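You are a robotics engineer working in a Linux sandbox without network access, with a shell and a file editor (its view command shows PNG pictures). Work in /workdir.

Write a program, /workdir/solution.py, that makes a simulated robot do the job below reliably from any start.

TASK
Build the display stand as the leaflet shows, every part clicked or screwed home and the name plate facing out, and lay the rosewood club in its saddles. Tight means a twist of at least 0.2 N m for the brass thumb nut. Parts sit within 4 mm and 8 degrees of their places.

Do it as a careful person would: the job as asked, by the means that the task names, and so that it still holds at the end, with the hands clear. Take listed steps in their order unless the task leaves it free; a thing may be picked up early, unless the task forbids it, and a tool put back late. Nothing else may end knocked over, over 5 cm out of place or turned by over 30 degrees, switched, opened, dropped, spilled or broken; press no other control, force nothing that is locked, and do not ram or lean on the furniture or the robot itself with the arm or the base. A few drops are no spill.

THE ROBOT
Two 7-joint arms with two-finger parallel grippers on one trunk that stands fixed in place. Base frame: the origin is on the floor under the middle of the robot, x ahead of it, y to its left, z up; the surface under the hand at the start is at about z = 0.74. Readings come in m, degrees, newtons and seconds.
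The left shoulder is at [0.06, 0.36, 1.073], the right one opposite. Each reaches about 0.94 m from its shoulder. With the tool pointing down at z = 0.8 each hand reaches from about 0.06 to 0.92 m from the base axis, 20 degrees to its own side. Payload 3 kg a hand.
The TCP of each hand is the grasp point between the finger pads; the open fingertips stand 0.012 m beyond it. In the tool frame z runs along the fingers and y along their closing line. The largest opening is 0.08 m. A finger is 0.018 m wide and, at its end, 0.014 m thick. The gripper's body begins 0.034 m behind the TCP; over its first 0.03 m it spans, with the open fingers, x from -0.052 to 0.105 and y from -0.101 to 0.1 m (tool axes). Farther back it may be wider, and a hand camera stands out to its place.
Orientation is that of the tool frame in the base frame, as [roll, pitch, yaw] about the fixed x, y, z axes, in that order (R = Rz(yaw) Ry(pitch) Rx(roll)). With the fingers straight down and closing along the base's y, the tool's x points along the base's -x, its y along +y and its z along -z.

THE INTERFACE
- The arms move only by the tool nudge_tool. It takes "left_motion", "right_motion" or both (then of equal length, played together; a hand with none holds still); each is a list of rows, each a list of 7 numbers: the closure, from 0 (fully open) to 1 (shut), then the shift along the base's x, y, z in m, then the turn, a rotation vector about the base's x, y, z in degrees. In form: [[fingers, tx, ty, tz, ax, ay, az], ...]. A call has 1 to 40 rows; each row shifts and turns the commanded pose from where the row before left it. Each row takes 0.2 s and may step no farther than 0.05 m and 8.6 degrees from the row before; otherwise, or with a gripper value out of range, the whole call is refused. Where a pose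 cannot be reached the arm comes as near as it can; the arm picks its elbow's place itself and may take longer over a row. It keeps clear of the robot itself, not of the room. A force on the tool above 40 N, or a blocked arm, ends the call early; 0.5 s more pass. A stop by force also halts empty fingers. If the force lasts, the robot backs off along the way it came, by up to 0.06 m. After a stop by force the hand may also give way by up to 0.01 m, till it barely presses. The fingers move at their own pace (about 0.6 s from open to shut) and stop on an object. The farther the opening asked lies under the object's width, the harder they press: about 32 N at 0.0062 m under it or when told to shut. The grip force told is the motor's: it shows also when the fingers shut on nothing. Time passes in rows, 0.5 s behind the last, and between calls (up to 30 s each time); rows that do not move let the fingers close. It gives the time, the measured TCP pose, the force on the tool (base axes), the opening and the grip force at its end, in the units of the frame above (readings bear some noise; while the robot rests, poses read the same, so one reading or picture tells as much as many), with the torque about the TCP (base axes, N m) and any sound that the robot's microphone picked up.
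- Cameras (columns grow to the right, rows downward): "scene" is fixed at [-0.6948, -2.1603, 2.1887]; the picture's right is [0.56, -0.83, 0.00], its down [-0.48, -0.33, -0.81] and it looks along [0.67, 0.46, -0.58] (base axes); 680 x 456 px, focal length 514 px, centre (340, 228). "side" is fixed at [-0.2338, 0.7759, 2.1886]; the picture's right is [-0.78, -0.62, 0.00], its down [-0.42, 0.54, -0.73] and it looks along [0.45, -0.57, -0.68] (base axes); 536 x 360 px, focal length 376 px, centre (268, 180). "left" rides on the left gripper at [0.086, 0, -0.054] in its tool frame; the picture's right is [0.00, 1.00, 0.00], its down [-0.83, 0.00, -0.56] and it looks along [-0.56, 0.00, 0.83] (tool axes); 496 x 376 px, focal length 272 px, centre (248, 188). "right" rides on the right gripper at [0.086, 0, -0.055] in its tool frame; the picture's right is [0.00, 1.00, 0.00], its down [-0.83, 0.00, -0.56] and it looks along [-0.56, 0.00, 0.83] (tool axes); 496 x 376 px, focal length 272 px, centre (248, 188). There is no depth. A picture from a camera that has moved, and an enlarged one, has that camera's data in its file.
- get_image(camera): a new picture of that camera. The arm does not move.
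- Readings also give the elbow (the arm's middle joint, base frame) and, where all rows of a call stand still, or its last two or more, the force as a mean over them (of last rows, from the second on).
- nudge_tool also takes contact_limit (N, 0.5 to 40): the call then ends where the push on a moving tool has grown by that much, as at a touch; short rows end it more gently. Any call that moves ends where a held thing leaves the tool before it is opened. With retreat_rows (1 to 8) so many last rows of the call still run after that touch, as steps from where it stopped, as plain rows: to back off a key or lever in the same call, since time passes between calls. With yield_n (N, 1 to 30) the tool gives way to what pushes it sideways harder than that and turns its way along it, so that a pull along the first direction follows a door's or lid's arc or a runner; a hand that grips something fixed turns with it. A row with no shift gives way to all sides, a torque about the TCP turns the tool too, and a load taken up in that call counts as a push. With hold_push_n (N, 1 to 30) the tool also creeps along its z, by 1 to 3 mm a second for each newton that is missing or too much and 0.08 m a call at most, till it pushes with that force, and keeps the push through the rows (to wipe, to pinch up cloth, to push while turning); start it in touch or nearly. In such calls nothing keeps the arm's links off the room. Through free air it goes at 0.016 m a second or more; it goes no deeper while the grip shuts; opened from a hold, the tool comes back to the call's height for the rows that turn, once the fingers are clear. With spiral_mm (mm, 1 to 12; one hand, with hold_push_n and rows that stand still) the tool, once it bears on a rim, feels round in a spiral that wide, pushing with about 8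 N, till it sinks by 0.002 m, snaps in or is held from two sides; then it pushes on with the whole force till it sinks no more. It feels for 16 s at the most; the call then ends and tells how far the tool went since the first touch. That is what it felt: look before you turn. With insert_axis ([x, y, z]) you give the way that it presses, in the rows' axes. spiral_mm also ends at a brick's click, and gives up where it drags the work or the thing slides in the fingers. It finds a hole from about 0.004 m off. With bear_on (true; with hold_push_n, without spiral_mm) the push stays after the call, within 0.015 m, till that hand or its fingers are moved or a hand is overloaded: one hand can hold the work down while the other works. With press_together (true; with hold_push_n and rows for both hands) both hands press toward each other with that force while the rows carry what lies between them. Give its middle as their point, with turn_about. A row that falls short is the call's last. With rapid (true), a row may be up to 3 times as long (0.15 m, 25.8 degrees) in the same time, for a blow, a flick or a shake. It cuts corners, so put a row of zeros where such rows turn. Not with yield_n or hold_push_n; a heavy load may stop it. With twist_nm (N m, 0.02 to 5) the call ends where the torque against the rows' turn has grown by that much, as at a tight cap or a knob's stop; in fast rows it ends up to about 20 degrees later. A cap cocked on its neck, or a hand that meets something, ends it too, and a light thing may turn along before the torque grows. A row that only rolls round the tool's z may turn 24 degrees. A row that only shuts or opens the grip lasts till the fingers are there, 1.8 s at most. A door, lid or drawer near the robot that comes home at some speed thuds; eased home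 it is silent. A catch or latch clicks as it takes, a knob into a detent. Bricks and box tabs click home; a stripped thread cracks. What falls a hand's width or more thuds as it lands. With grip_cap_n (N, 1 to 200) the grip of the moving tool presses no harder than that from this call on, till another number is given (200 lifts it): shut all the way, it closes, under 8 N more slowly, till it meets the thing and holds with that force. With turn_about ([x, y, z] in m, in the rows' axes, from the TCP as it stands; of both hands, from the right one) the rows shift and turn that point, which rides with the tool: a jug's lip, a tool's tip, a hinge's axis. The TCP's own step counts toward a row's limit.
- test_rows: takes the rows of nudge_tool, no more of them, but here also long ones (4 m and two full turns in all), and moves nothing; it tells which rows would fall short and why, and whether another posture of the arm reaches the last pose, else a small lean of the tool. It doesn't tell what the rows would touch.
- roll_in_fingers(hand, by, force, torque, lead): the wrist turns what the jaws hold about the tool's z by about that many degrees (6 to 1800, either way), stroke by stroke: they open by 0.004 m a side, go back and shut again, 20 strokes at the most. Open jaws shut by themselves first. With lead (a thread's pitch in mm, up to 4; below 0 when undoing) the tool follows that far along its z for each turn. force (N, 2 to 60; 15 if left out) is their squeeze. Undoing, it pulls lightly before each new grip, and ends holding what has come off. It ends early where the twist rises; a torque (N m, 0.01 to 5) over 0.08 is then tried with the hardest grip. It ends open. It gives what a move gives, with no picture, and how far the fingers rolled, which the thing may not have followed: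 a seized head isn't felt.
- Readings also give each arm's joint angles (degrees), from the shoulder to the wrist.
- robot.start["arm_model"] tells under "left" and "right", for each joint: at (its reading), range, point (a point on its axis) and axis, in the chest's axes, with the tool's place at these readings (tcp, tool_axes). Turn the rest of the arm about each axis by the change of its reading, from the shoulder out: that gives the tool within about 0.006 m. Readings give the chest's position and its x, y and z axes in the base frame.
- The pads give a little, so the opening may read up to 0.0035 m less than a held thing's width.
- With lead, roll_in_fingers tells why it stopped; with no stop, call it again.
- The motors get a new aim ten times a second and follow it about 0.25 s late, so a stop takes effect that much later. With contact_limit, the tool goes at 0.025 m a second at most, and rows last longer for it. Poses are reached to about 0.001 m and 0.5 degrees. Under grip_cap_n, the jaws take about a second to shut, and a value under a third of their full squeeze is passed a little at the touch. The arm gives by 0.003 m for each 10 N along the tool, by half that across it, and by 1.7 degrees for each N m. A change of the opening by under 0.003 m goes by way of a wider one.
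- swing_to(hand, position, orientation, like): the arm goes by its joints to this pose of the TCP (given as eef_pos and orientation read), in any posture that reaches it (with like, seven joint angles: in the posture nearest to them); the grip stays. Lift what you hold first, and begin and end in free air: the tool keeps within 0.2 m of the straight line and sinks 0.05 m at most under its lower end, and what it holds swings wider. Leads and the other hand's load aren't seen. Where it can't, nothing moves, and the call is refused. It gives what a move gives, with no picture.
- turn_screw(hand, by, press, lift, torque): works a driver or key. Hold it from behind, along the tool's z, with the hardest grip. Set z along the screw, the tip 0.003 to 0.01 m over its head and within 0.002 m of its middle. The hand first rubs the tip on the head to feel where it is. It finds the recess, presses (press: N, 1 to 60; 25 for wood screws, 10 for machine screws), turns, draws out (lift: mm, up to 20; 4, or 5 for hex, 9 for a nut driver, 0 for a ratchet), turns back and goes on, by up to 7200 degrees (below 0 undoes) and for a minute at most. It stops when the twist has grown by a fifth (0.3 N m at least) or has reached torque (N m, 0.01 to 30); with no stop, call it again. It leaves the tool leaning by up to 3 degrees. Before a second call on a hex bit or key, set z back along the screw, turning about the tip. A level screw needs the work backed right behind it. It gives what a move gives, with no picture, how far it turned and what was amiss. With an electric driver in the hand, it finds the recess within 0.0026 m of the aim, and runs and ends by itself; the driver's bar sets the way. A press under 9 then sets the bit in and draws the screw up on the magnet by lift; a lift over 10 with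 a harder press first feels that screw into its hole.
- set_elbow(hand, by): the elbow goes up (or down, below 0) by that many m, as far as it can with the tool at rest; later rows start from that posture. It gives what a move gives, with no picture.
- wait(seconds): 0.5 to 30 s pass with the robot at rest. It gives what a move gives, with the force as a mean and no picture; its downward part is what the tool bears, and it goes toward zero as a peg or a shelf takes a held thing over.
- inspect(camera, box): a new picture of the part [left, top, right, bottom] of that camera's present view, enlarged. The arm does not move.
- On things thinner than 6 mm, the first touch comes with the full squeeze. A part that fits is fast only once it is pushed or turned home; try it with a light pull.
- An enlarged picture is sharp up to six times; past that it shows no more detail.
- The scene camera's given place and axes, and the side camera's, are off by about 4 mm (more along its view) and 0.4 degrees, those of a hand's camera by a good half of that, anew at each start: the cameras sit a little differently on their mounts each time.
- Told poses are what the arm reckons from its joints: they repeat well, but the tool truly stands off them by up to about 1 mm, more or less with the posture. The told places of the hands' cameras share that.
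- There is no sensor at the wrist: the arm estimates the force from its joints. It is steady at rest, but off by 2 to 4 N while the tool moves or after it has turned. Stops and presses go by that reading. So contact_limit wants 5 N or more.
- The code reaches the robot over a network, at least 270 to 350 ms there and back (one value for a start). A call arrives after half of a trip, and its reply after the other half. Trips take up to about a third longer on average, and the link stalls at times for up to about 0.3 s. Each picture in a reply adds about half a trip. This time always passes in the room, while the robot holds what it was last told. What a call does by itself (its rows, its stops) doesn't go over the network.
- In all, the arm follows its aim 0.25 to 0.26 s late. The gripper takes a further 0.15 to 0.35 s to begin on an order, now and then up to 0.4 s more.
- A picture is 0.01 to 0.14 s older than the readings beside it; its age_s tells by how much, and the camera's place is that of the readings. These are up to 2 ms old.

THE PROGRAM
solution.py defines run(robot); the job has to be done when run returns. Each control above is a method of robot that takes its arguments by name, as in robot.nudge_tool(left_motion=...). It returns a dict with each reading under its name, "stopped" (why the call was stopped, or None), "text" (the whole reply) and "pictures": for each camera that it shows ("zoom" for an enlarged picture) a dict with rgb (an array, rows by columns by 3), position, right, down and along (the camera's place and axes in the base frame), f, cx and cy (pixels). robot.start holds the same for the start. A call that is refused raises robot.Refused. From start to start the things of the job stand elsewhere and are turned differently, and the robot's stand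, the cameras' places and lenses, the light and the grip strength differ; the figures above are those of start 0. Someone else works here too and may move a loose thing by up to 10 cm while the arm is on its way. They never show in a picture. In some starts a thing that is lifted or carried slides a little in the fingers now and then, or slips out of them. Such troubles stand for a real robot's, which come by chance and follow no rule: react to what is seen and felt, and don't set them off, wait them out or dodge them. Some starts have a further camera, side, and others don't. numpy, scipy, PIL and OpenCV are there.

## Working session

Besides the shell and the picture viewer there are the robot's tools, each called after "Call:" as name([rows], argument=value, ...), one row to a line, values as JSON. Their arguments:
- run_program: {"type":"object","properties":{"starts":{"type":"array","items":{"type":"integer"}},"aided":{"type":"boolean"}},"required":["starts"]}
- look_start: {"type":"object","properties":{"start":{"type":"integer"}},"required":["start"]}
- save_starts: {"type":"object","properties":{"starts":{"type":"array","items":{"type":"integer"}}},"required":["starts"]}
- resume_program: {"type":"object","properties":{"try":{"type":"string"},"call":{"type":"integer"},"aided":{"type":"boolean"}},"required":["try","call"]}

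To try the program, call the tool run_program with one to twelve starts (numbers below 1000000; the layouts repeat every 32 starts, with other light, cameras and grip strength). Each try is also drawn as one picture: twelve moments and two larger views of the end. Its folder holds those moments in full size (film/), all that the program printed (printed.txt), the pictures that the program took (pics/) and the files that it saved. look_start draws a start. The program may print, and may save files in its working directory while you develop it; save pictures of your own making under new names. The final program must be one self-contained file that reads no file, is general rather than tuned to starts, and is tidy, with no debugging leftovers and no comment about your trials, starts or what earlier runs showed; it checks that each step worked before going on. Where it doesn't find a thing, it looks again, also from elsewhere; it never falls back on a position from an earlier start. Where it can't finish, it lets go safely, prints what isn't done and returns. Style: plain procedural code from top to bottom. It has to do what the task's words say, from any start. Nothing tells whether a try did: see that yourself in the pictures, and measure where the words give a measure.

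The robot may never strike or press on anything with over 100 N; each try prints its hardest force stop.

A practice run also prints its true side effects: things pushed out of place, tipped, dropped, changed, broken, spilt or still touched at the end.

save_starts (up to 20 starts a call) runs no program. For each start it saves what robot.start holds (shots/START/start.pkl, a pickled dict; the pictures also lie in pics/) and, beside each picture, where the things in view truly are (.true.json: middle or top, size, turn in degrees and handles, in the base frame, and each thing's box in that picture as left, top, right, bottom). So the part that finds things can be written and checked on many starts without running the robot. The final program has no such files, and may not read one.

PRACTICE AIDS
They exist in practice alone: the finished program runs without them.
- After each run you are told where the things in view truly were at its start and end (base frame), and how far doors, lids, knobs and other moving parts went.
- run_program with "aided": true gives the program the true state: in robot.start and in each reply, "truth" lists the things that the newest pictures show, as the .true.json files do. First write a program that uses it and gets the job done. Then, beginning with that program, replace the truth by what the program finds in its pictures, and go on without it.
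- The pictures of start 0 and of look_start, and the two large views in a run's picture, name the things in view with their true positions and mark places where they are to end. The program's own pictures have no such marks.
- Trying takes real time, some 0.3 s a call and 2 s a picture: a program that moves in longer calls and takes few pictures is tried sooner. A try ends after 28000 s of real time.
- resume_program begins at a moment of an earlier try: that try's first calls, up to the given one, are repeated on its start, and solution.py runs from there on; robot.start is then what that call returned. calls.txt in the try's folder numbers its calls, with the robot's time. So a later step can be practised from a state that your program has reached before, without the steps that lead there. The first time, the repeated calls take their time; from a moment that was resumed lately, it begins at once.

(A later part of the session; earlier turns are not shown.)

```bash
cd /workdir && ls && wc -l src/*.py && cat src/a_frames.py src/b_shapes.py
```

```text
ba.py
build.py
cal31_left.npy
cal31_right.npy
clubfit.py
dev.py
dims.py
ed.py
fing.py
fing2.py
fingfit.pkl
fingpts.pkl
geo.py
lib0.py
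lint.py
m.png
m2.png
m3.png
map0.png
map1.png
maps.py
mkres.py
mont.py
o1.txt
o2.txt
pics
rows.pkl
rows32.pkl
rows33.pkl
rows38.pkl
rows43.pkl
runs
shots
sol.py
solution.py
src
src_v1
src_v2
src_v3
start0
t.py
t10.py
t11.py
t12.py
t13.py
t14.py
t15.py
t16.py
t2.py
t3.py
t4.py
t5.py
t6.py
t7.py
t8.py
t9.py
t_mech.py
t_survey.py
tab.py
vis.py
x_hand.py
x_nut.py
x_pull.py
x_resume.py
x_watch.py
    67 src/a_frames.py
   314 src/b_shapes.py
   120 src/c_arms.py
   236 src/d_vision.py
   102 src/dev_tools.py
   277 src/e_finding.py
   320 src/f_planning.py
   184 src/g_looking.py
   344 src/h_steps.py
  1964 total
"""Builds the display stand in the order of its leaflet and lays the club in its saddles.

Both hand cameras survey the table. Each part is then looked at closely, picked up (and passed to the other
hand by way of the table if one arm can't reach both of its places), sighted over its seat, pushed or screwed
home, and checked. Lengths are in m and angles in degrees, but the parts' shapes are given in mm.
"""
import itertools

import cv2
import numpy as np
from scipy.interpolate import CubicSpline
from scipy.spatial.transform import Rotation

MM = 0.001
UP = np.array([0.0, 0.0, 1.0])
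HANDS = ('left', 'right')
SIDE = {'left': 1, 'right': -1}

cell = {}  # the robot, its last readings and all that is known about the table


# ---------------------------------------------------------------- frames

def frame(position=(0, 0, 0), rotation=np.eye(3)):
    pose = np.eye(4)
    pose[:3, :3], pose[:3, 3] = rotation, position
    return pose


def turn(axes, degrees):
    return Rotation.from_euler(axes, degrees, degrees=True).as_matrix()


def inverse(pose):
    return np.linalg.inv(pose)


def carry_points(pose, points):
    return np.asarray(points) @ pose[:3, :3].T + pose[:3, 3]


def shifted(pose, offset):
    return frame(pose[:3, 3] + offset, pose[:3, :3])


def unit(vectors):
    return vectors / (np.linalg.norm(vectors, axis=-1, keepdims=True) + 1e-12)


def heading(vector):
    return np.degrees(np.arctan2(vector[1], vector[0]))


def wrap(degrees, period=360):
    return (degrees + period / 2) % period - period / 2


def lean(pose):
    return np.degrees(np.arccos(np.clip(pose[2, 2], -1, 1)))


def apart(pose, other):
    return np.linalg.norm(pose[:3, 3] - other[:3, 3])


def turn_between(pose, other):
    return Rotation.from_matrix(other[:3, :3] @ pose[:3, :3].T).as_rotvec(degrees=True)
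# ---------------------------------------------------------------- shapes
# An edge point is a row of: place, tangent, the normals of its two faces, radius of its rounding.
# A solid is a row of: centre, half sizes, radius of its upright corners, radius added all round.

def line(start, end, face_a, face_b, rounding=0.0, spacing=1.5):
    start, end = np.array(start, float), np.array(end, float)
    length = np.linalg.norm(end - start)
    count = int(np.clip(length / spacing, 3, 14 + length / 12))
    share = 0.5 + (np.arange(count) - (count - 1) / 2) / count * (1 - min(0.25, 1.5 / length))
    rest = np.r_[unit(end - start), face_a, face_b, rounding * MM]
    return np.c_[(start + share[:, None] * (end - start)) * MM, np.tile(rest, (count, 1))]


def rim(x, y, z, width, depth, up=1, side=1, rounding=0.0):
    """A level rectangle between a face that looks up or down and walls that look outward (side 1) or hide (0)."""
    corners = [(x + a * (width / 2 - rounding), y + b * (depth / 2 - rounding), z - up * rounding)
               for a, b in ((-1, -1), (1, -1), (1, 1), (-1, 1))]
    walls = [(0, -side, 0), (side, 0, 0), (0, side, 0), (-side, 0, 0)]
    return np.vstack([line(corners[i], corners[(i + 1) % 4], (0, 0, up), walls[i], rounding) for i in range(4)])


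def posts(x, y, low, high, width, depth, rounding=0.0):
    """The four upright edges of a block; with a rounding of half its width, the outline of a cylinder."""
    spots = [(a, b, x + a * (width / 2 - rounding), y + b * (depth / 2 - rounding)) for a in (-1, 1) for b in (-1, 1)]
    return np.vstack([line((u, v, low), (u, v, high), (a, 0, 0), (0, b, 0), rounding) for a, b, u, v in spots])


def ring(x, y, z, radius, up=1, side=1):
    angles = np.linspace(0, 2 * np.pi, int(16 + 2.4 * radius), endpoint=False)
    cos, sin, nil = np.cos(angles), np.sin(angles), np.zeros_like(angles)
    places = np.c_[x + radius * cos, y + radius * sin, z + nil] * MM
    return np.c_[places, -sin, cos, nil, nil, nil, up + nil, side * cos, side * sin, nil, nil]


def cylinder(low, high, radius):
    return [ring(0, 0, high, radius), ring(0, 0, low, radius, -1),
            posts(0, 0, low, high, 2 * radius, 2 * radius, radius)]


def tube(places, tangents, radii):
    """The outline of a round body, from points on its spine."""
    level = unit(np.cross(tangents, UP))
    upper = np.cross(level, tangents)
    return np.vstack([np.c_[places * MM, tangents, a * level, b * upper, radii * MM] for a in (-1, 1) for b in (-1, 1)])


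def ball(x, y, z, radius):
    angles = np.linspace(0, np.pi, 24, endpoint=False)
    return tube(np.tile([x, y, z], (24, 1)), np.c_[np.cos(angles), np.sin(angles), 0 * angles], np.full(24, radius))


def block(x, y, low, high, width, depth, corner=0.0):
    return np.array([x, y, (low + high) / 2, width / 2, depth / 2, (high - low) / 2, corner, 0]) * MM


def drum(x, y, low, high, radius):
    return block(x, y, low, high, 2 * radius, 2 * radius, radius)


def bead(x, y, z, radius):
    return np.array([x, y, z, 0, 0, 0, 0, radius]) * MM


def distance_to(solids, points):
    """The signed distance from each point to the nearest of the solids."""
    x, y, z = (np.abs(points[..., None, i] - solids[:, i]) - solids[:, 3 + i] for i in range(3))
    x, y = x + solids[:, 6], y + solids[:, 6]
    across = np.hypot(np.maximum(x, 0), np.maximum(y, 0)) + np.minimum(np.maximum(x, y), 0) - solids[:, 6]
    outside = np.hypot(np.maximum(across, 0), np.maximum(z, 0))
    return (outside + np.minimum(np.maximum(across, z), 0) - solids[:, 7]).min(-1)


def spots(xs, ys, zs):
    return np.array(list(itertools.product(xs, ys, zs)), float) * MM


def round_spots(radius, z):
    return ring(0, 0, z, radius)[::3, :3]


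def skin(low, high, spacing):
    """Points all over the faces of a box."""
    points = spots(*(np.linspace(a, b, int(np.ceil((b - a) / spacing)) + 1) for a, b in zip(low, high)))
    return points[((points == points.min(0)) | (points == points.max(0))).any(1)]


def shape(edges, solids, stuff, marks, period, **facts):
    """marks are points that show the colour of its stuff; period is the least turn that leaves it the same.

    Further facts: floors are the heights above the table at which it may stand; widths tell how thick it is for each
    yaw of the hand; handles are where it is held when upright, and waists where it is held as it lies; steady is the
    lean from which it falls back on its foot; a lathe part is round; one that clicks does so when it is home.
    """
    solids = np.array(solids)
    extent = solids[:, 3:6] + solids[:, 7:]
    bounds = np.array([(solids[:, :3] - extent).min(0), (solids[:, :3] + extent).max(0)])
    return dict(dict(floors=(0, 4), steady=0, lathe=False, clicks=False), edges=np.vstack(edges), solids=solids,
                bounds=bounds, stuff=stuff, marks=marks, period=period, **facts)


def plinth_shape():
    edges = [rim(0, 0, 0, 458, 128), rim(0, 0, -24, 470, 140, -1), rim(0, -44, 0, 111.2, 7.2, 1, 0),
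             rim(-175, 12, 0, 12.8, 18.8, 1, 0), rim(175, 12, 0, 20.8, 28.8, 1, 0)]
    solids = [block(0, 0, -24, 0, 458, 128), block(0, 0, -24, -12, 470, 140)]
    for side in (-1, 1):
        edges += [ring(110 * side, -42, 0, 4.4, 1, 0), ring(85 * side, 12, 24.2, 2.95),
                  posts(85 * side, 12, 1, 16, 8, 8, 4)]
        solids += [drum(85 * side, 12, 0, 24, 3.7)]
    return shape(edges, solids, 'walnut', spots((-210, -140, 140, 210), (-50, 0, 50), (0,)), 360, floors=(24,))


def leaflet_shape():
    edges = [line((-210, -96, 3), (210, -96, 3), (0, -0.9, 0.45), UP)]
    edges += [line((x, -96, 3), (x, 38, 265), (0, -0.9, 0.45), UP) for x in (-210, 210)]
    edges += [line((x, -86, 1), (x, 0, 1), UP, UP) for x in (-210, 210)]
    solids = [block(0, 0.255 * (z + 12), z, z + 12, 418, 192 - 0.51 * (z + 12)) for z in range(0, 264, 12)]
    marks = np.vstack([spots(range(-200, 201, 25), (y,), (z,)) for y, z in ((-93, 9), (-86, 22))])
    return shape(edges, solids, 'paper', marks, 360, floors=(0,))


def tray_shape(width, depth, edges, fittings):
    walls = [block(a * (width - 3) / 2, 0, 0, 12, 3, depth) for a in (-1, 1)]
    walls += [block(0, a * (depth - 3) / 2, 0, 12, width, 3) for a in (-1, 1)]
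    return shape([rim(0, 0, 12, width, depth), rim(0, 0, 0, width, depth, -1)] + edges,
                 [block(0, 0, 0, 4, width, depth)] + walls + fittings,
                 'plastic', spots((-70, 0, 70), (-145, -80, -20, 40, 90, 148), (4,)), 360, floors=(0,))


def brass_tray_shape():
    sockets = (-3, -135), (52, -122)
    fittings = [drum(52, y, 0, 18, 3) for y in (124, 62, 0, -60)] + [drum(x, y, 0, 15, 9) for x, y in sockets]
    fittings += [block(-42, y, 0, 11, 64, 8) for y in (-41, 89)]
    return tray_shape(180, 330, [ring(x, y, 15, r) for x, y in sockets for r in (4.6, 9)], fittings)


def pillar_tray_shape():
    fittings = [(-45, 116, 32, 39), (42, 116, 40, 49), (0, -115, 130, 20)]
    return tray_shape(170, 320, [rim(x, y, 16, width, depth) for x, y, width, depth in fittings],
                      [block(x, y, 0, 16, width, depth) for x, y, width, depth in fittings])


def panel_shape():
    edges = [rim(0, 0, 8, 230, 52), rim(0, 0, 0, 230, 52, -1), ring(0, 0, 8, 18.5, 1, 0),
             ring(-85, 0, 8, 4.4, 1, 0), ring(85, 0, 8, 4.4, 1, 0)]
    marks = spots((-105, -60, -35, 35, 60, 105), (-12, 12), (8,))
    return shape(edges, [block(0, 0, 0, 8, 230, 52)], 'red leather', marks, 180, floors=(0, 11), steady=20,
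                 widths={0: 52}, handles=[(x, 0, 13.5) for x in (0, 35, -35)],
                 waists=[(x, 0, 4) for x in (0, 35, -35, 70, -70)])


def washer_shape():
    edges = cylinder(0, 8, 18) + [ring(0, 0, 9, 5, 1, 0), ring(0, 0, 0, 5, -1, 0)]
    return shape(edges, [drum(0, 0, 0, 8, 18), drum(0, 0, 0, 8.8, 6)], 'silver', round_spots(11, 8.7), 0, lathe=True,
                 steady=40, widths={0: 36}, handles=[(0, 0, 12.7)], waists=[(0, 0, 4)])


def nut_shape():
    edges = cylinder(0.25, 13.25, 13.5) + [ring(0, 0, 0, 4.05, -1, 0)]
    return shape(edges, [drum(0, 0, 0, 13, 13.3), drum(0, 0, 13, 16, 6)], 'brass', round_spots(8, 16), 0, lathe=True,
                 steady=40, widths={0: 27}, handles=[(0, 0, 14)], waists=[(0, 0, 6.5)])


def token_shape():
    digits = [(-7.9, 1.35, -0.8, 1.35), (-7.9, 1.35, -8.5, -4.7), (-7, -8.9, -2.5, -8.9), (0.3, -9, 8.4, -9),
              (8.4, -9, 8.4, -6.2), (1.8, 1.2, 6.5, 1.3), (8.2, -0.8, 8.1, -2.8), (7.6, -3.8, 4.8, -6.1),
              (4.2, -2.6, 0.8, -6)]
    edges = cylinder(1, 21, 18) + [ring(0, 0, 22, 17), ring(0, 0, 0, 17, -1, 0)]
    edges += [line((a, b, 22), (c, d, 22), UP, UP, spacing=0.9) for a, b, c, d in digits]
    return shape(edges, [drum(0, 0, 1, 21, 18), drum(0, 0, 0, 22, 17)], 'pale wood', round_spots(15, 22), 360,
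                 lathe=True, steady=30, widths=dict.fromkeys(range(0, 360, 20), 36), handles=[(0, 0, 21.5)],
                 waists=[(0, 0, 11)])


def plate_shape():
    field = [(-52, -3, 15), (52, -3, 15), (52, -3, 37), (-52, -3, 37)]
    edges = [rim(0, 0, 40, 110, 6), posts(0, 0, 1, 40, 110, 6), rim(0, 0, 0, 110, 6, -1)]
    edges += [line(field[i - 1], field[i], (0, -1, 0), (0, -1, 0), spacing=4) for i in range(4)]
    return shape(edges, [block(0, 0, 0, 40, 110, 6)], 'brass', spots(range(-50, 51, 10), (0,), (40,)), 360,
                 widths={0: 6, 180: 6}, handles=[(x, 0, z) for z in (34, 43) for x in (0, -35, 35)],
                 waists=[(x, 0, 20) for x in (0, -25, 25, -47, 47)])


def concho_shape():
    edges = cylinder(10, 18.75, 14) + [ring(0, 0, 24, 4.65), posts(0, 0, 1, 9, 8, 8, 4), ring(0, 0, 1, 4, -1),
                                       ring(0, 0, 0, 3, -1, 0)]
    solids = [drum(0, 0, 0, 10, 3.6), drum(0, 0, 10, 18.75, 14), drum(0, 0, 18, 21, 9.5), bead(0, 0, 23, 4.2)]
    return shape(edges, solids, 'turquoise', round_spots(1.5, 27), 0, lathe=True, clicks=True, steady=40,
                 widths={0: 28}, handles=[(0, 0, 24)], waists=[(0, 0, 14.4)])


def pillar_shape(width, depth, tenon_width, tenon_depth):
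    edges = [rim(0, 0, 74, tenon_width - 2.4, tenon_depth - 2.4), rim(0, 0, 73, tenon_width, tenon_depth),
             posts(0, 0, 67, 73, tenon_width, tenon_depth), rim(0, 0, 66.5, tenon_width, tenon_depth, 1, 0),
             rim(0, 0, 66.5, width, depth, 1, 1, 2), posts(0, 0, 14, 64, width, depth, 2),
             rim(0, 0, 11.5, width, depth, -1, 1, 2), posts(0, 0, 1, 11.5, tenon_width, tenon_depth),
             rim(0, 0, 0.5, tenon_width, tenon_depth, -1)]
    solids = [block(0, 0, 12, 66, width - 0.6, depth - 0.6, 2), block(0, 0, 0, 73, tenon_width, tenon_depth)]
    marks = np.vstack([spots((-width / 2, width / 2), (0,), (25, 50)), spots((0,), (-depth / 2, depth / 2), (25, 50))])
    return shape(edges, solids, 'walnut', marks, 180, clicks=True, widths={0: depth, 90: width},
                 handles=[(0, 0, 55), (0, 0, 64)], waists=[(0, 0, z) for z in (39, 57, 21)])


def saddle_shape(width, depth, mortise_width, mortise_depth):
    edges = [rim(0, 0, 10, width, depth, 0), posts(0, 0, 0, 10, width, depth), rim(0, 0, 0, width, depth, -1),
             rim(0, 0, 14, width, depth, 1, 1, 1), rim(0, 0, 0, mortise_width, mortise_depth, -1, 0)]
    solids = [block(0, 0, 0, 13.5, width - 0.6, depth - 0.6)]
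    for y in (3.5 - depth / 2, depth / 2 - 3.5):
        edges += [rim(0, y, 25, width, 7, 1, 1, 2), posts(0, y, 15, 23, width, 7, 2)]
        solids += [block(0, y, 13, 24.4, width - 0.6, 6.4)]
    marks = spots((-width / 4, width / 4), (-depth / 5, 0, depth / 5), (14,))
    widths = {0: depth, 90: width} if depth < 70 else {90: width}
    return shape(edges, solids, 'tan leather', marks, 180, clicks=True, steady=30, widths=widths,
                 handles=[(0, 0, 13), (0, 0, 17)], waists=[(0, 0, 7), (0, 0, 12)])


def club_shape():
    knots = np.array([[-238, 9, 13, 11.7], [-200, 9.2, 13.2, 10.7], [-150, 9.6, 13.4, 10.9], [-75, 11, 13.9, 11.6],
                      [0, 14.1, 14.5, 12.5], [60, 17.6, 15.2, 13.8], [110, 21.6, 16, 15.5], [150, 23, 18.1, 18.8],
                      [185, 23.1, 21.2, 22], [210, 20.3, 25.7, 22.5]])
    spline, stations = CubicSpline(knots[:, 0], knots), np.linspace(-238, 205, 45)
    spine = spline(stations)
    edges = [tube(spine[:, :3], unit(spline(stations, 1)[:, :3]), spine[:, 3]), ball(217.5, -12.6, 34.3, 33.1)]
    solids = [bead(*point) for point in spine] + [bead(217.5, -12.6, 34.3, 33.1)]
    marks = (spine[:, :3] + spine[:, 3:] * UP)[::3] * MM
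    return shape(edges, solids, 'rosewood', marks, 360, floors=(0,), steady=20, widths={0: 33, 180: 33},
                 handles=[(85, 19.6, 16)], waists=[(85, 19.6, 16)])


SHAPES = {
    'plinth': plinth_shape(), 'leaflet': leaflet_shape(),
    'brass tray': brass_tray_shape(), 'pillar tray': pillar_tray_shape(),
    'panel': panel_shape(), 'washer': washer_shape(), 'nut': nut_shape(), 'token': token_shape(),
    'plate': plate_shape(), 'concho': concho_shape(), 'club': club_shape(),
    'slim pillar': pillar_shape(24, 30, 12, 18), 'stout pillar': pillar_shape(32, 40, 20, 28),
    'small saddle': saddle_shape(30, 58, 12.8, 18.8), 'large saddle': saddle_shape(56, 96, 20.8, 28.8),
}

# The range of each stuff's colour: red less green and green less blue, as shares of their sum, and brightness.
COLOURS = {
    'table top': ((0.0, 0.17), (0.06, 0.22), (80, 255)),
    'walnut': ((0.05, 0.30), (0.0, 0.18), (25, 170)),
    'paper': ((-0.03, 0.07), (-0.04, 0.035), (110, 255)),
    'plastic': ((-0.04, 0.06), (-0.06, 0.05), (30, 170)),
    'rosewood': ((0.08, 0.40), (-0.02, 0.12), (30, 170)),
    'red leather': ((0.22, 0.55), (-0.03, 0.12), (40, 190)),
    'brass': ((0.01, 0.25), (0.08, 0.28), (60, 240)),
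    'silver': ((-0.02, 0.13), (-0.05, 0.05), (80, 255)),
    'pale wood': ((0.01, 0.20), (0.03, 0.15), (70, 245)),
    'turquoise': ((-0.22, -0.03), (-0.04, 0.08), (80, 245)),
    'tan leather': ((0.06, 0.26), (0.08, 0.20), (70, 220)),
}

# The leaflet's steps: the part, where its foot ends up (mm from the middle of the plinth's top, x to the right
# and y to the back), and how far above that it first meets its stud, hole or tenon.
STEPS = [
    ('panel', (0, 12, 0), 24.5),
    ('washer', (85, 12, 8), 16.5), ('washer', (-85, 12, 8), 16.5),
    ('nut', (85, 12, 17), 8.7), ('nut', (-85, 12, 17), 8.7),
    ('token', (0, 12, 0), 8),
    ('plate', (0, -44, -12), 12),
    ('concho', (110, -42, -10), 10), ('concho', (-110, -42, -10), 10),
    ('slim pillar', (-175, 12, -11.5), 11.5), ('stout pillar', (175, 12, -11.5), 11.5),
    ('small saddle', (-175, 12, 55), 7.5), ('large saddle', (175, 12, 55), 7.5),
    ('club', (-23.5, 8.5, 68), 11),
]


def make_thing(kind, pose):
    return dict(kind=kind, model=SHAPES[kind], pose=pose)


def things_of(kind):
    return [thing for thing in cell['things'] if thing['kind'] == kind]


def others_than(*things):
    return [other for other in cell['things'] if not any(other is thing for thing in things)]


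def corners(thing, margin=0.0):
    low, high = thing['model']['bounds']
    return carry_points(thing['pose'], list(itertools.product(*zip(low - margin, high + margin))))


def middle(thing):
    return corners(thing).mean(0)


def span(model):
    return np.ptp(model['bounds'], axis=0).max()


def body_points(model, spacing=6):
    points = spots(*(np.linspace(a, b, int((b - a) / spacing) + 2) for a, b in model['bounds'].T / MM))
    return points[distance_to(model['solids'], points) < 0.001]


def at_rest(model, rotation):
    """The pose in which the shape, so turned, has its middle over the origin and its lowest point at height 0."""
    solids, upward = model['solids'], rotation[2]
    reach = (np.abs(upward) * (solids[:, 3:6] - solids[:, 6:7] * (1, 1, 0))).sum(1)
    reach += solids[:, 6] * np.hypot(*upward[:2]) + solids[:, 7]
    return frame((*-(rotation @ model['bounds'].mean(0))[:2], (reach - solids[:, :3] @ upward).max()), rotation)


def distance_from(things, points, limit=0.03):
    """The signed distance from each point to the nearest of the things, or the limit if that is less."""
    nearest = np.full(len(points), limit)
    for thing in things:
        local, (low, high) = carry_points(inverse(thing['pose']), points), thing['model']['bounds']
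        near = np.all((local > low - limit) & (local < high + limit), axis=1)
        if near.any():
            nearest[near] = np.minimum(nearest[near], distance_to(thing['model']['solids'], local[near]))
    return nearest
```

```bash
cd /workdir && cat src/c_arms.py
```

```text
# ---------------------------------------------------------------- the arms

FINGERS_DOWN = np.diag([-1.0, 1.0, -1.0])
WIDEST = 0.08
WRIST_MIDDLE = -45


def tool_pose(position, yaw, pitch=0.0, roll=0.0):
    """Fingers down; at yaw 0 the camera is on the robot's side, and a pitch tips the fingers away from it."""
    tilt = Rotation.from_rotvec([roll, -pitch, 0], degrees=True).as_matrix()
    return frame(position, turn('z', yaw) @ tilt @ FINGERS_DOWN)


def yaw_at(hand, pose, wrist):
    return heading(pose[:3, 3] - cell['shoulder'][hand]) + wrist * SIDE[hand]


def tool_angles(hand, pose, wrist=WRIST_MIDDLE):
    """Yaw, pitch and roll, with the yaw counted within the turn that keeps the last joint nearest to wrist."""
    rotation = pose[:3, :3] @ FINGERS_DOWN
    yaw = heading((rotation[0, 0] + rotation[1, 1], rotation[1, 0] - rotation[0, 1]))
    roll, pitch, _ = Rotation.from_matrix(turn('z', -yaw) @ rotation).as_rotvec(degrees=True)
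    expected = yaw_at(hand, pose, wrist)
    return np.array([expected + wrap(yaw - expected), -pitch, roll])


def reading(hand, name):
    return np.array(cell['reading'][f'{hand}_{name}'])


def tool(hand):
    return frame(reading(hand, 'eef_pos'), turn('xyz', reading(hand, 'orientation')))


def finger_gap(hand):
    return float(reading(hand, 'finger_gap'))


def closure(hand):
    return float(1 - cell['opening'][hand] / WIDEST)


def command(name, **arguments):
    cell['reading'] = reply = getattr(cell['robot'], name)(**arguments)
    trace(name, arguments, reply)  # DEV
    cell['clicks'] += any(line.startswith('heard') and 'snap' in line for line in reply['text'].splitlines())
    for thing in cell['things']:
        if 'held' in thing:
            thing['pose'] = tool(thing['hand']) @ thing['held']
    return reply


def rows_through(hand, goals, pace, turn_pace=8):
    rows, last = [], tool(hand)
    start = np.r_[last[:3, 3], tool_angles(hand, last, reading(hand, 'joint angles')[6])]
    for goal in goals:
        change = np.r_[goal[:3, 3], tool_angles(hand, goal)] - start
        count = int(max(np.linalg.norm(change[:3]) / pace, np.abs(change[3:]).sum() / turn_pace)) + 1
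        for step in range(1, count + 1):
            between = start + change * step / count
            pose = tool_pose(between[:3], *between[3:])
            rows.append([closure(hand), *(pose[:3, 3] - last[:3, 3]), *turn_between(last, pose)])
            last = pose
        start = start + change
    return np.array(rows).tolist()


def still_rows(hand, count):
    return [[closure(hand), 0, 0, 0, 0, 0, 0]] * count


def nudge(hand, rows, **options):
    return command('nudge_tool', **{f'{hand}_motion': rows}, **options)


def move(hand, *goals, pace=0.04, settle=2, **options):
    """Takes the tool through the goals in straight lines; tells whether it came to the last of them."""
    rows = rows_through(hand, goals, pace) + still_rows(hand, settle)
    for first in range(0, len(rows), 40):
        if nudge(hand, rows[first:first + 40], **options)['stopped']:
            return False
    return apart(tool(hand), goals[-1]) < 0.004 and np.linalg.norm(turn_between(tool(hand), goals[-1])) < 3


def can_follow(hand, goals):
    for pace in (0.05, 0.08, 0.12, 0.2, 0.4):
        rows = rows_through(hand, goals, pace, 250 * pace)
        if len(rows) <= 40:
            text = cell['robot'].test_rows(**{f'{hand}_motion': rows})['text']  # DEV
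            if 'every row is in reach' not in text: print('    test', hand, len(rows), text[:260])  # DEV
            return 'every row is in reach' in text  # DEV
            return 'every row is in reach' in cell['robot'].test_rows(**{f'{hand}_motion': rows})['text']
    return False


def ask_gap(hand, gap):
    """Sets the opening that the next rows will ask for."""
    cell['opening'][hand] = min(gap, WIDEST)


def set_gap(hand, gap):
    ask_gap(hand, gap)
    nudge(hand, still_rows(hand, 1))
    return finger_gap(hand)


def reach_margin(hand, pose):
    """How far, in m, the wrist is from the nearer bound of the shell that it can move in."""
    along, shoulder = pose[:3, 2], cell['shoulder'][hand]
    flange = pose[:3, 3] - 0.207 * along
    inward = shoulder - flange
    stretch = np.linalg.norm(flange + 0.088 * unit(inward - along * (inward @ along)) - shoulder)
    return min(0.712 - stretch, stretch - 0.228)


def arm_ease(hand, pose):
    """1 where the arm takes the pose with ease, 0 at its limits."""
    wrist = abs(tool_angles(hand, pose)[0] - yaw_at(hand, pose, WRIST_MIDDLE))
    camera = np.linalg.norm((carry_points(pose, (0.105, 0, -0.09)) - cell['shoulder'][hand])[:2])
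    return min(reach_margin(hand, pose) / 0.025, (160 - wrist) / 25, (camera - 0.19) / 0.04, 1 - wrist / 3000)
```

```bash
cd /workdir && cat src/d_vision.py
```

```text
# ---------------------------------------------------------------- pictures, and fitting shapes to them

FOOTPRINT = np.array([(x, y, z) for x in (-1, 1) for y in (-1, 1) for z in (-1, 1)])


def finger_edges(gap):
    """The sharp edges of both fingertips that a hand's own camera sees, in the tool frame."""
    ends = [((8.88, 9.51, 8.42), (9.09, 9.41, -5.66)), ((9.6, 8.07, -5.7), (-8.36, 8.06, -5.76)),
            ((10.58, 1.4, 8.36), (8.32, 8.95, 10.55)), ((-8.37, 0.15, -5.35), (-8.54, 6.98, -5.46)),
            ((8.68, 14.44, 8.33), (8.9, 14.43, -5.18))]
    edges = np.vstack([line(start, end, (1, 0, 0), (0, 0, -1), spacing=0.7) for start, end in ends])
    edges[:, 1] += gap / 2
    return np.vstack([edges, edges * np.r_[1, -1, 1, 1, -1, np.ones(8)]])


def finger_mask(view, gap):
    """True where the hand's own fingers don't hide the room."""
    mask = np.ones(view['image'].shape[:2], np.uint8)
    for side in (-1, 1):
        tip = FOOTPRINT * (10.5, 8, 9.5) + (0.5, 7.3, 2.5)
        shank = np.vstack([FOOTPRINT * (10, 4, 1) + (0, 11, -6), FOOTPRINT * (13, 13, 1) + (0, 24, -46)])
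        for box in (tip, shank):
            pixels = project(view, carry_points(view['tool'], (box * MM + (0, gap / 2, 0)) * (1, side, 1)))
            cv2.fillConvexPoly(mask, cv2.convexHull(pixels.astype(np.int32)), 0)
    return mask > 0


def make_view(hand, picture, tool_now, gap):
    image = cv2.GaussianBlur(picture['rgb'].astype(np.float32), (0, 0), 0.8)
    view = dict(image=image, tool=tool_now, pose=tool_now @ cell['mount'][hand], f=picture['f'],
                centre=np.array([picture['cx'], picture['cy']]), gap=gap)
    view['clear'] = finger_mask(view, gap)
    return view


def take_view(hand, around=None):
    """A picture from a hand's camera, enlarged so that it just holds the given points if there are any."""
    if around is None:
        picture = cell['robot'].get_image(camera=hand)['pictures'][hand]
    else:
        f, size = cell['lens'][hand]
        pixels = project(dict(pose=tool(hand) @ cell['mount'][hand], f=f, centre=size / 2), around)
        low, high = np.clip(pixels.min(0), 0, size), np.clip(pixels.max(0), 0, size)
        half = size / 2 * max(((high - low) / size).max(), 0.2)
        middle = np.clip((low + high) / 2, half, size - half)
        box = np.r_[middle - half, middle + half].round().astype(int).tolist()
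        picture = cell['robot'].inspect(camera=hand, box=box)['pictures']['zoom']
    view = make_view(hand, picture, tool(hand), finger_gap(hand))
    keep(view, picture, hand)  # DEV
    return view


def project(view, points):
    seen = (np.asarray(points) - view['pose'][:3, 3]) @ view['pose'][:3, :3]
    return view['centre'] + view['f'] * seen[..., :2] / np.maximum(seen[..., 2:], 1e-3)


def sample(image, pixels):
    """The image's values at an array of rows of pixel places."""
    spots = np.clip(pixels - 0.5, -1e4, 1e4).astype(np.float32)
    return cv2.remap(image, spots[..., 0], spots[..., 1], cv2.INTER_LINEAR, borderMode=cv2.BORDER_REPLICATE)


def in_view(view, pixels, margin=3):
    height, width = view['clear'].shape
    inside = np.all((pixels > margin) & (pixels < np.array([width, height]) - margin), axis=-1)
    columns, rows = np.clip(pixels, 0, (width - 1, height - 1)).astype(int).transpose(-1, *range(pixels.ndim - 1))
    return inside & view['clear'][rows, columns]


def hidden_by(model, points, eye):
    """Which points have the shape between them and the eye, all given in the shape's own frame."""
    rays = unit(eye - points) + 1e-9
    crossings = (model['bounds'][:, None] - points) / rays
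    enter = np.maximum(crossings.min(0).max(1), 0.0015)
    leave = np.minimum(crossings.max(0).min(1), np.linalg.norm(eye - points, axis=1))
    hidden = enter < leave
    if hidden.any():
        probes = points[hidden] + rays[hidden] * np.geomspace(enter[hidden], leave[hidden], 18)[..., None]
        hidden[hidden] = distance_to(model['solids'], probes).min(0) < -0.0003
    return hidden


def outline(model, pose, eye):
    """The places and tangents, in the shape's own frame, of its edges that show from eye."""
    eye, edges = carry_points(inverse(pose), eye), model['edges']
    rays, rounding = unit(eye - edges[:, :3]), edges[:, 12:]
    face_a, face_b = (edges[:, 6:9] * rays).sum(1), (edges[:, 9:12] * rays).sum(1)
    outward = unit(np.cross(edges[:, 3:6], rays))
    outward *= np.sign((outward * (edges[:, 6:9] + edges[:, 9:12])).sum(1, keepdims=True))
    distance = np.linalg.norm(eye - edges[:, :3], axis=1, keepdims=True)
    places = edges[:, :3] + outward * rounding / np.sqrt(np.maximum(1 - (rounding / distance) ** 2, 0.1))
    shown = np.where(rounding[:, 0] > 0, face_a * face_b < 0, np.maximum(face_a, face_b) > 0.1)
    shown &= np.abs((edges[:, 3:6] * rays).sum(1)) < 0.95
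    places, tangents = places[shown], edges[shown, 3:6]
    free = ~hidden_by(model, places, eye)
    return places[free], tangents[free]


def in_sight(view, points, others):
    """Which points are in the picture, and neither behind the fingers nor behind one of the other things."""
    free = in_view(view, project(view, points))
    for other in others:
        into = inverse(other['pose'])
        free[free] = ~hidden_by(other['model'], carry_points(into, points[free]), carry_points(into, view['pose'][:3, 3]))
    return free


def visible_edges(thing, view, others):
    places, tangents = outline(thing['model'], thing['pose'], view['pose'][:3, 3])
    free = in_sight(view, carry_points(thing['pose'], places), others)
    return places[free], tangents[free]


def search_edges(view, points, tangents, reach):
    """Seeks the likeliest step in colour across each edge point, up to reach (m) to each side.

    Gives the gap to it in m at the point's depth, how that gap changes as the point moves, and the step's strength.
    """
    pixels = project(view, points)
    along = unit(project(view, points + 1e-4 * tangents) - pixels)
    across = np.c_[-along[:, 1], along[:, 0]]
    seen = (points - view['pose'][:3, 3]) @ view['pose'][:3, :3]
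    scale = view['f'] / seen[:, 2]
    span = max(reach * np.median(scale), 1.5)
    steps = np.arange(-np.ceil(span) - 1, np.ceil(span) + 1.1, 0.5)
    lines = pixels[:, None] + steps[:, None] * across[:, None]
    profile = sum(sample(view['image'], lines + shift * along[:, None]) for shift in (-1.5, 0, 1.5)) / 3
    slope = np.linalg.norm(profile[:, 2:] - profile[:, :-2], axis=2) / np.sqrt(profile[:, 1:-1].mean(2) / 128 + 0.15)
    before, middle, after, steps = slope[:, :-2], slope[:, 1:-1], slope[:, 2:], steps[2:-2]
    merit = np.sqrt(middle) * ((middle >= before) & (middle >= after)) * np.exp(-(steps / span) ** 2)
    best = np.arange(len(points)), merit.argmax(1)
    bend = np.minimum(before[best] - 2 * middle[best] + after[best], -1e-6)
    found = steps[best[1]] + 0.5 * np.clip(0.5 * (before[best] - after[best]) / bend, -1, 1)
    gradient = np.c_[across, -(across * seen[:, :2]).sum(1) / seen[:, 2]] @ view['pose'][:3, :3].T
    return found / scale, gradient, middle[best] * (merit[best] > 0), scale


def draw_onto(pose, shown, doubt, reaches):
    """Draws a pose onto the edges in the pictures; gives it with the share of the edges that were found.

    shown lists (view, places, tangents). doubt tells how far the pose may be off: along its own axes in mm,
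    and about them in degrees. reaches are the search widths of the rounds, in mm.
    """
    shown = [entry for entry in shown if len(entry[1]) > 5]
    if not shown:
        return pose, 0.0
    doubt, moved = np.r_[np.array(doubt[:3]) * MM, np.radians(doubt[3:])], np.zeros(6)
    for reach in reaches:
        gaps, slopes, strengths, blurs = [], [], [], []
        for view, places, tangents in shown:
            gap, gradient, strength, scale = search_edges(
                view, carry_points(pose, places), tangents @ pose[:3, :3].T, reach * MM)
            gradient = gradient @ pose[:3, :3]
            gaps.append(gap)
            slopes.append(np.c_[gradient, np.cross(places, gradient)])
            strengths.append(strength)
            blurs.append(np.hypot(0.5 / scale, 0.15 * MM))
        gaps, slopes, strengths, blurs = map(np.concatenate, (gaps, slopes, strengths, blurs))
        trust, spread = np.clip((strengths - 2) / 8, 0, 1), np.maximum(blurs, 0.25 * reach * MM)
        step = np.zeros(6)
        for _ in range(5):
            weights = 0.2 * trust / (spread ** 2 + (gaps - slopes @ step) ** 2)
            step = np.linalg.solve(slopes.T * weights @ slopes + np.diag(doubt ** -2),
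                                   slopes.T * weights @ gaps - moved * doubt ** -2)
        moved += step
        pose = pose @ frame(step[:3], Rotation.from_rotvec(step[3:]).as_matrix())
    return pose, float(np.mean(trust * np.exp(-0.5 * ((gaps - slopes @ step) / (1.3 * blurs)) ** 2)))


def fit(thing, views, others, doubt, reaches=(4, 2.5, 1.5, 1), nudges=()):
    """The pose near the thing's own that suits the views best, and the share of its edges that show there.

    nudges are further poses to begin from, given in the thing's own frame.
    """
    def shown_at(pose):
        return [(view, *visible_edges(dict(thing, pose=pose), view, others)) for view in views]

    shown, fits = shown_at(thing['pose']), []
    for start in [thing['pose']] + [thing['pose'] @ nudge for nudge in nudges]:
        turned = np.linalg.norm(turn_between(thing['pose'], start)) > 10
        fits.append(draw_onto(start, shown_at(start) if turned else shown, doubt, reaches))
    return max(fits, key=lambda found: found[1])


def edge_count(thing, views, others):
    return sum(len(visible_edges(thing, view, others)[0]) for view in views)


def tint_error(colours, stuff):
    """How far each colour lies outside the range of a stuff; 1 is far."""
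    (red, green, blue), (low, high) = np.moveaxis(colours, -1, 0), np.transpose(COLOURS[stuff])
    total = red + green + blue + 1
    seen = np.stack([(red - green) / total, (green - blue) / total, total / 3], -1)
    cell['seen'] = seen  # DEV
    return (np.maximum(np.maximum(low - seen, seen - high), 0) / (0.05, 0.05, 50)).sum(-1)


def colour_error(thing, views, others):
    points, colours = carry_points(thing['pose'], thing['model']['marks']), []
    for view in views:
        free = in_sight(view, points, [thing] + others)
        colours += list(sample(view['image'], project(view, points)[None])[0][free])
    return float(tint_error(np.median(colours, axis=0), thing['model']['stuff'])) if colours else 0.5


def corrected_mount(mount, views):
    """The camera's true place on its hand, going by where the fingers show in close views."""
    into, shown = inverse(mount), []
    for view in views:
        edges = finger_edges(view['gap'])
        own = dict(view, pose=np.eye(4), clear=np.ones_like(view['clear']))
        places = carry_points(into, edges[:, :3])
        inside = in_view(own, project(own, places), margin=25)
        shown.append((own, places[inside], edges[inside, 3:6] @ into[:3, :3].T))
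    starts = itertools.product((-2.5, 0, 2.5), (-2.5, 0, 2.5), (-4, 0, 4))
    fits = [draw_onto(frame(np.array(start) * MM), shown, (3, 3, 3, 0.25, 0.25, 0.25), (2, 1.2, 0.8, 0.5, 0.4))
            for start in starts]
    error, share = max(fits, key=lambda found: found[1])
    return mount @ inverse(error), share


def calibrate(hand):
    start = cell['robot'].start
    picture = start['pictures'][hand]
    told = frame(picture['position'], np.transpose([picture['right'], picture['down'], picture['along']]))
    cell['mount'][hand] = inverse(frame(start[f'{hand}_eef_pos'], turn('xyz', start[f'{hand}_orientation']))) @ told
    cell['lens'][hand] = picture['f'], np.array(picture['rgb'].shape[1::-1], float)
    views = []
    for gap, sides in ((0.016, [(-1, 1)]), (WIDEST, [(-1,), (1,)])):
        gap = set_gap(hand, gap)
        tip = FOOTPRINT * 0.015 + (0, gap / 2 + 0.007, 0.003)
        for group in sides:
            views.append(take_view(hand, carry_points(tool(hand), np.vstack([tip * (1, side, 1) for side in group]))))
    cell['mount'][hand], share = corrected_mount(cell['mount'][hand], views)
    return share
```

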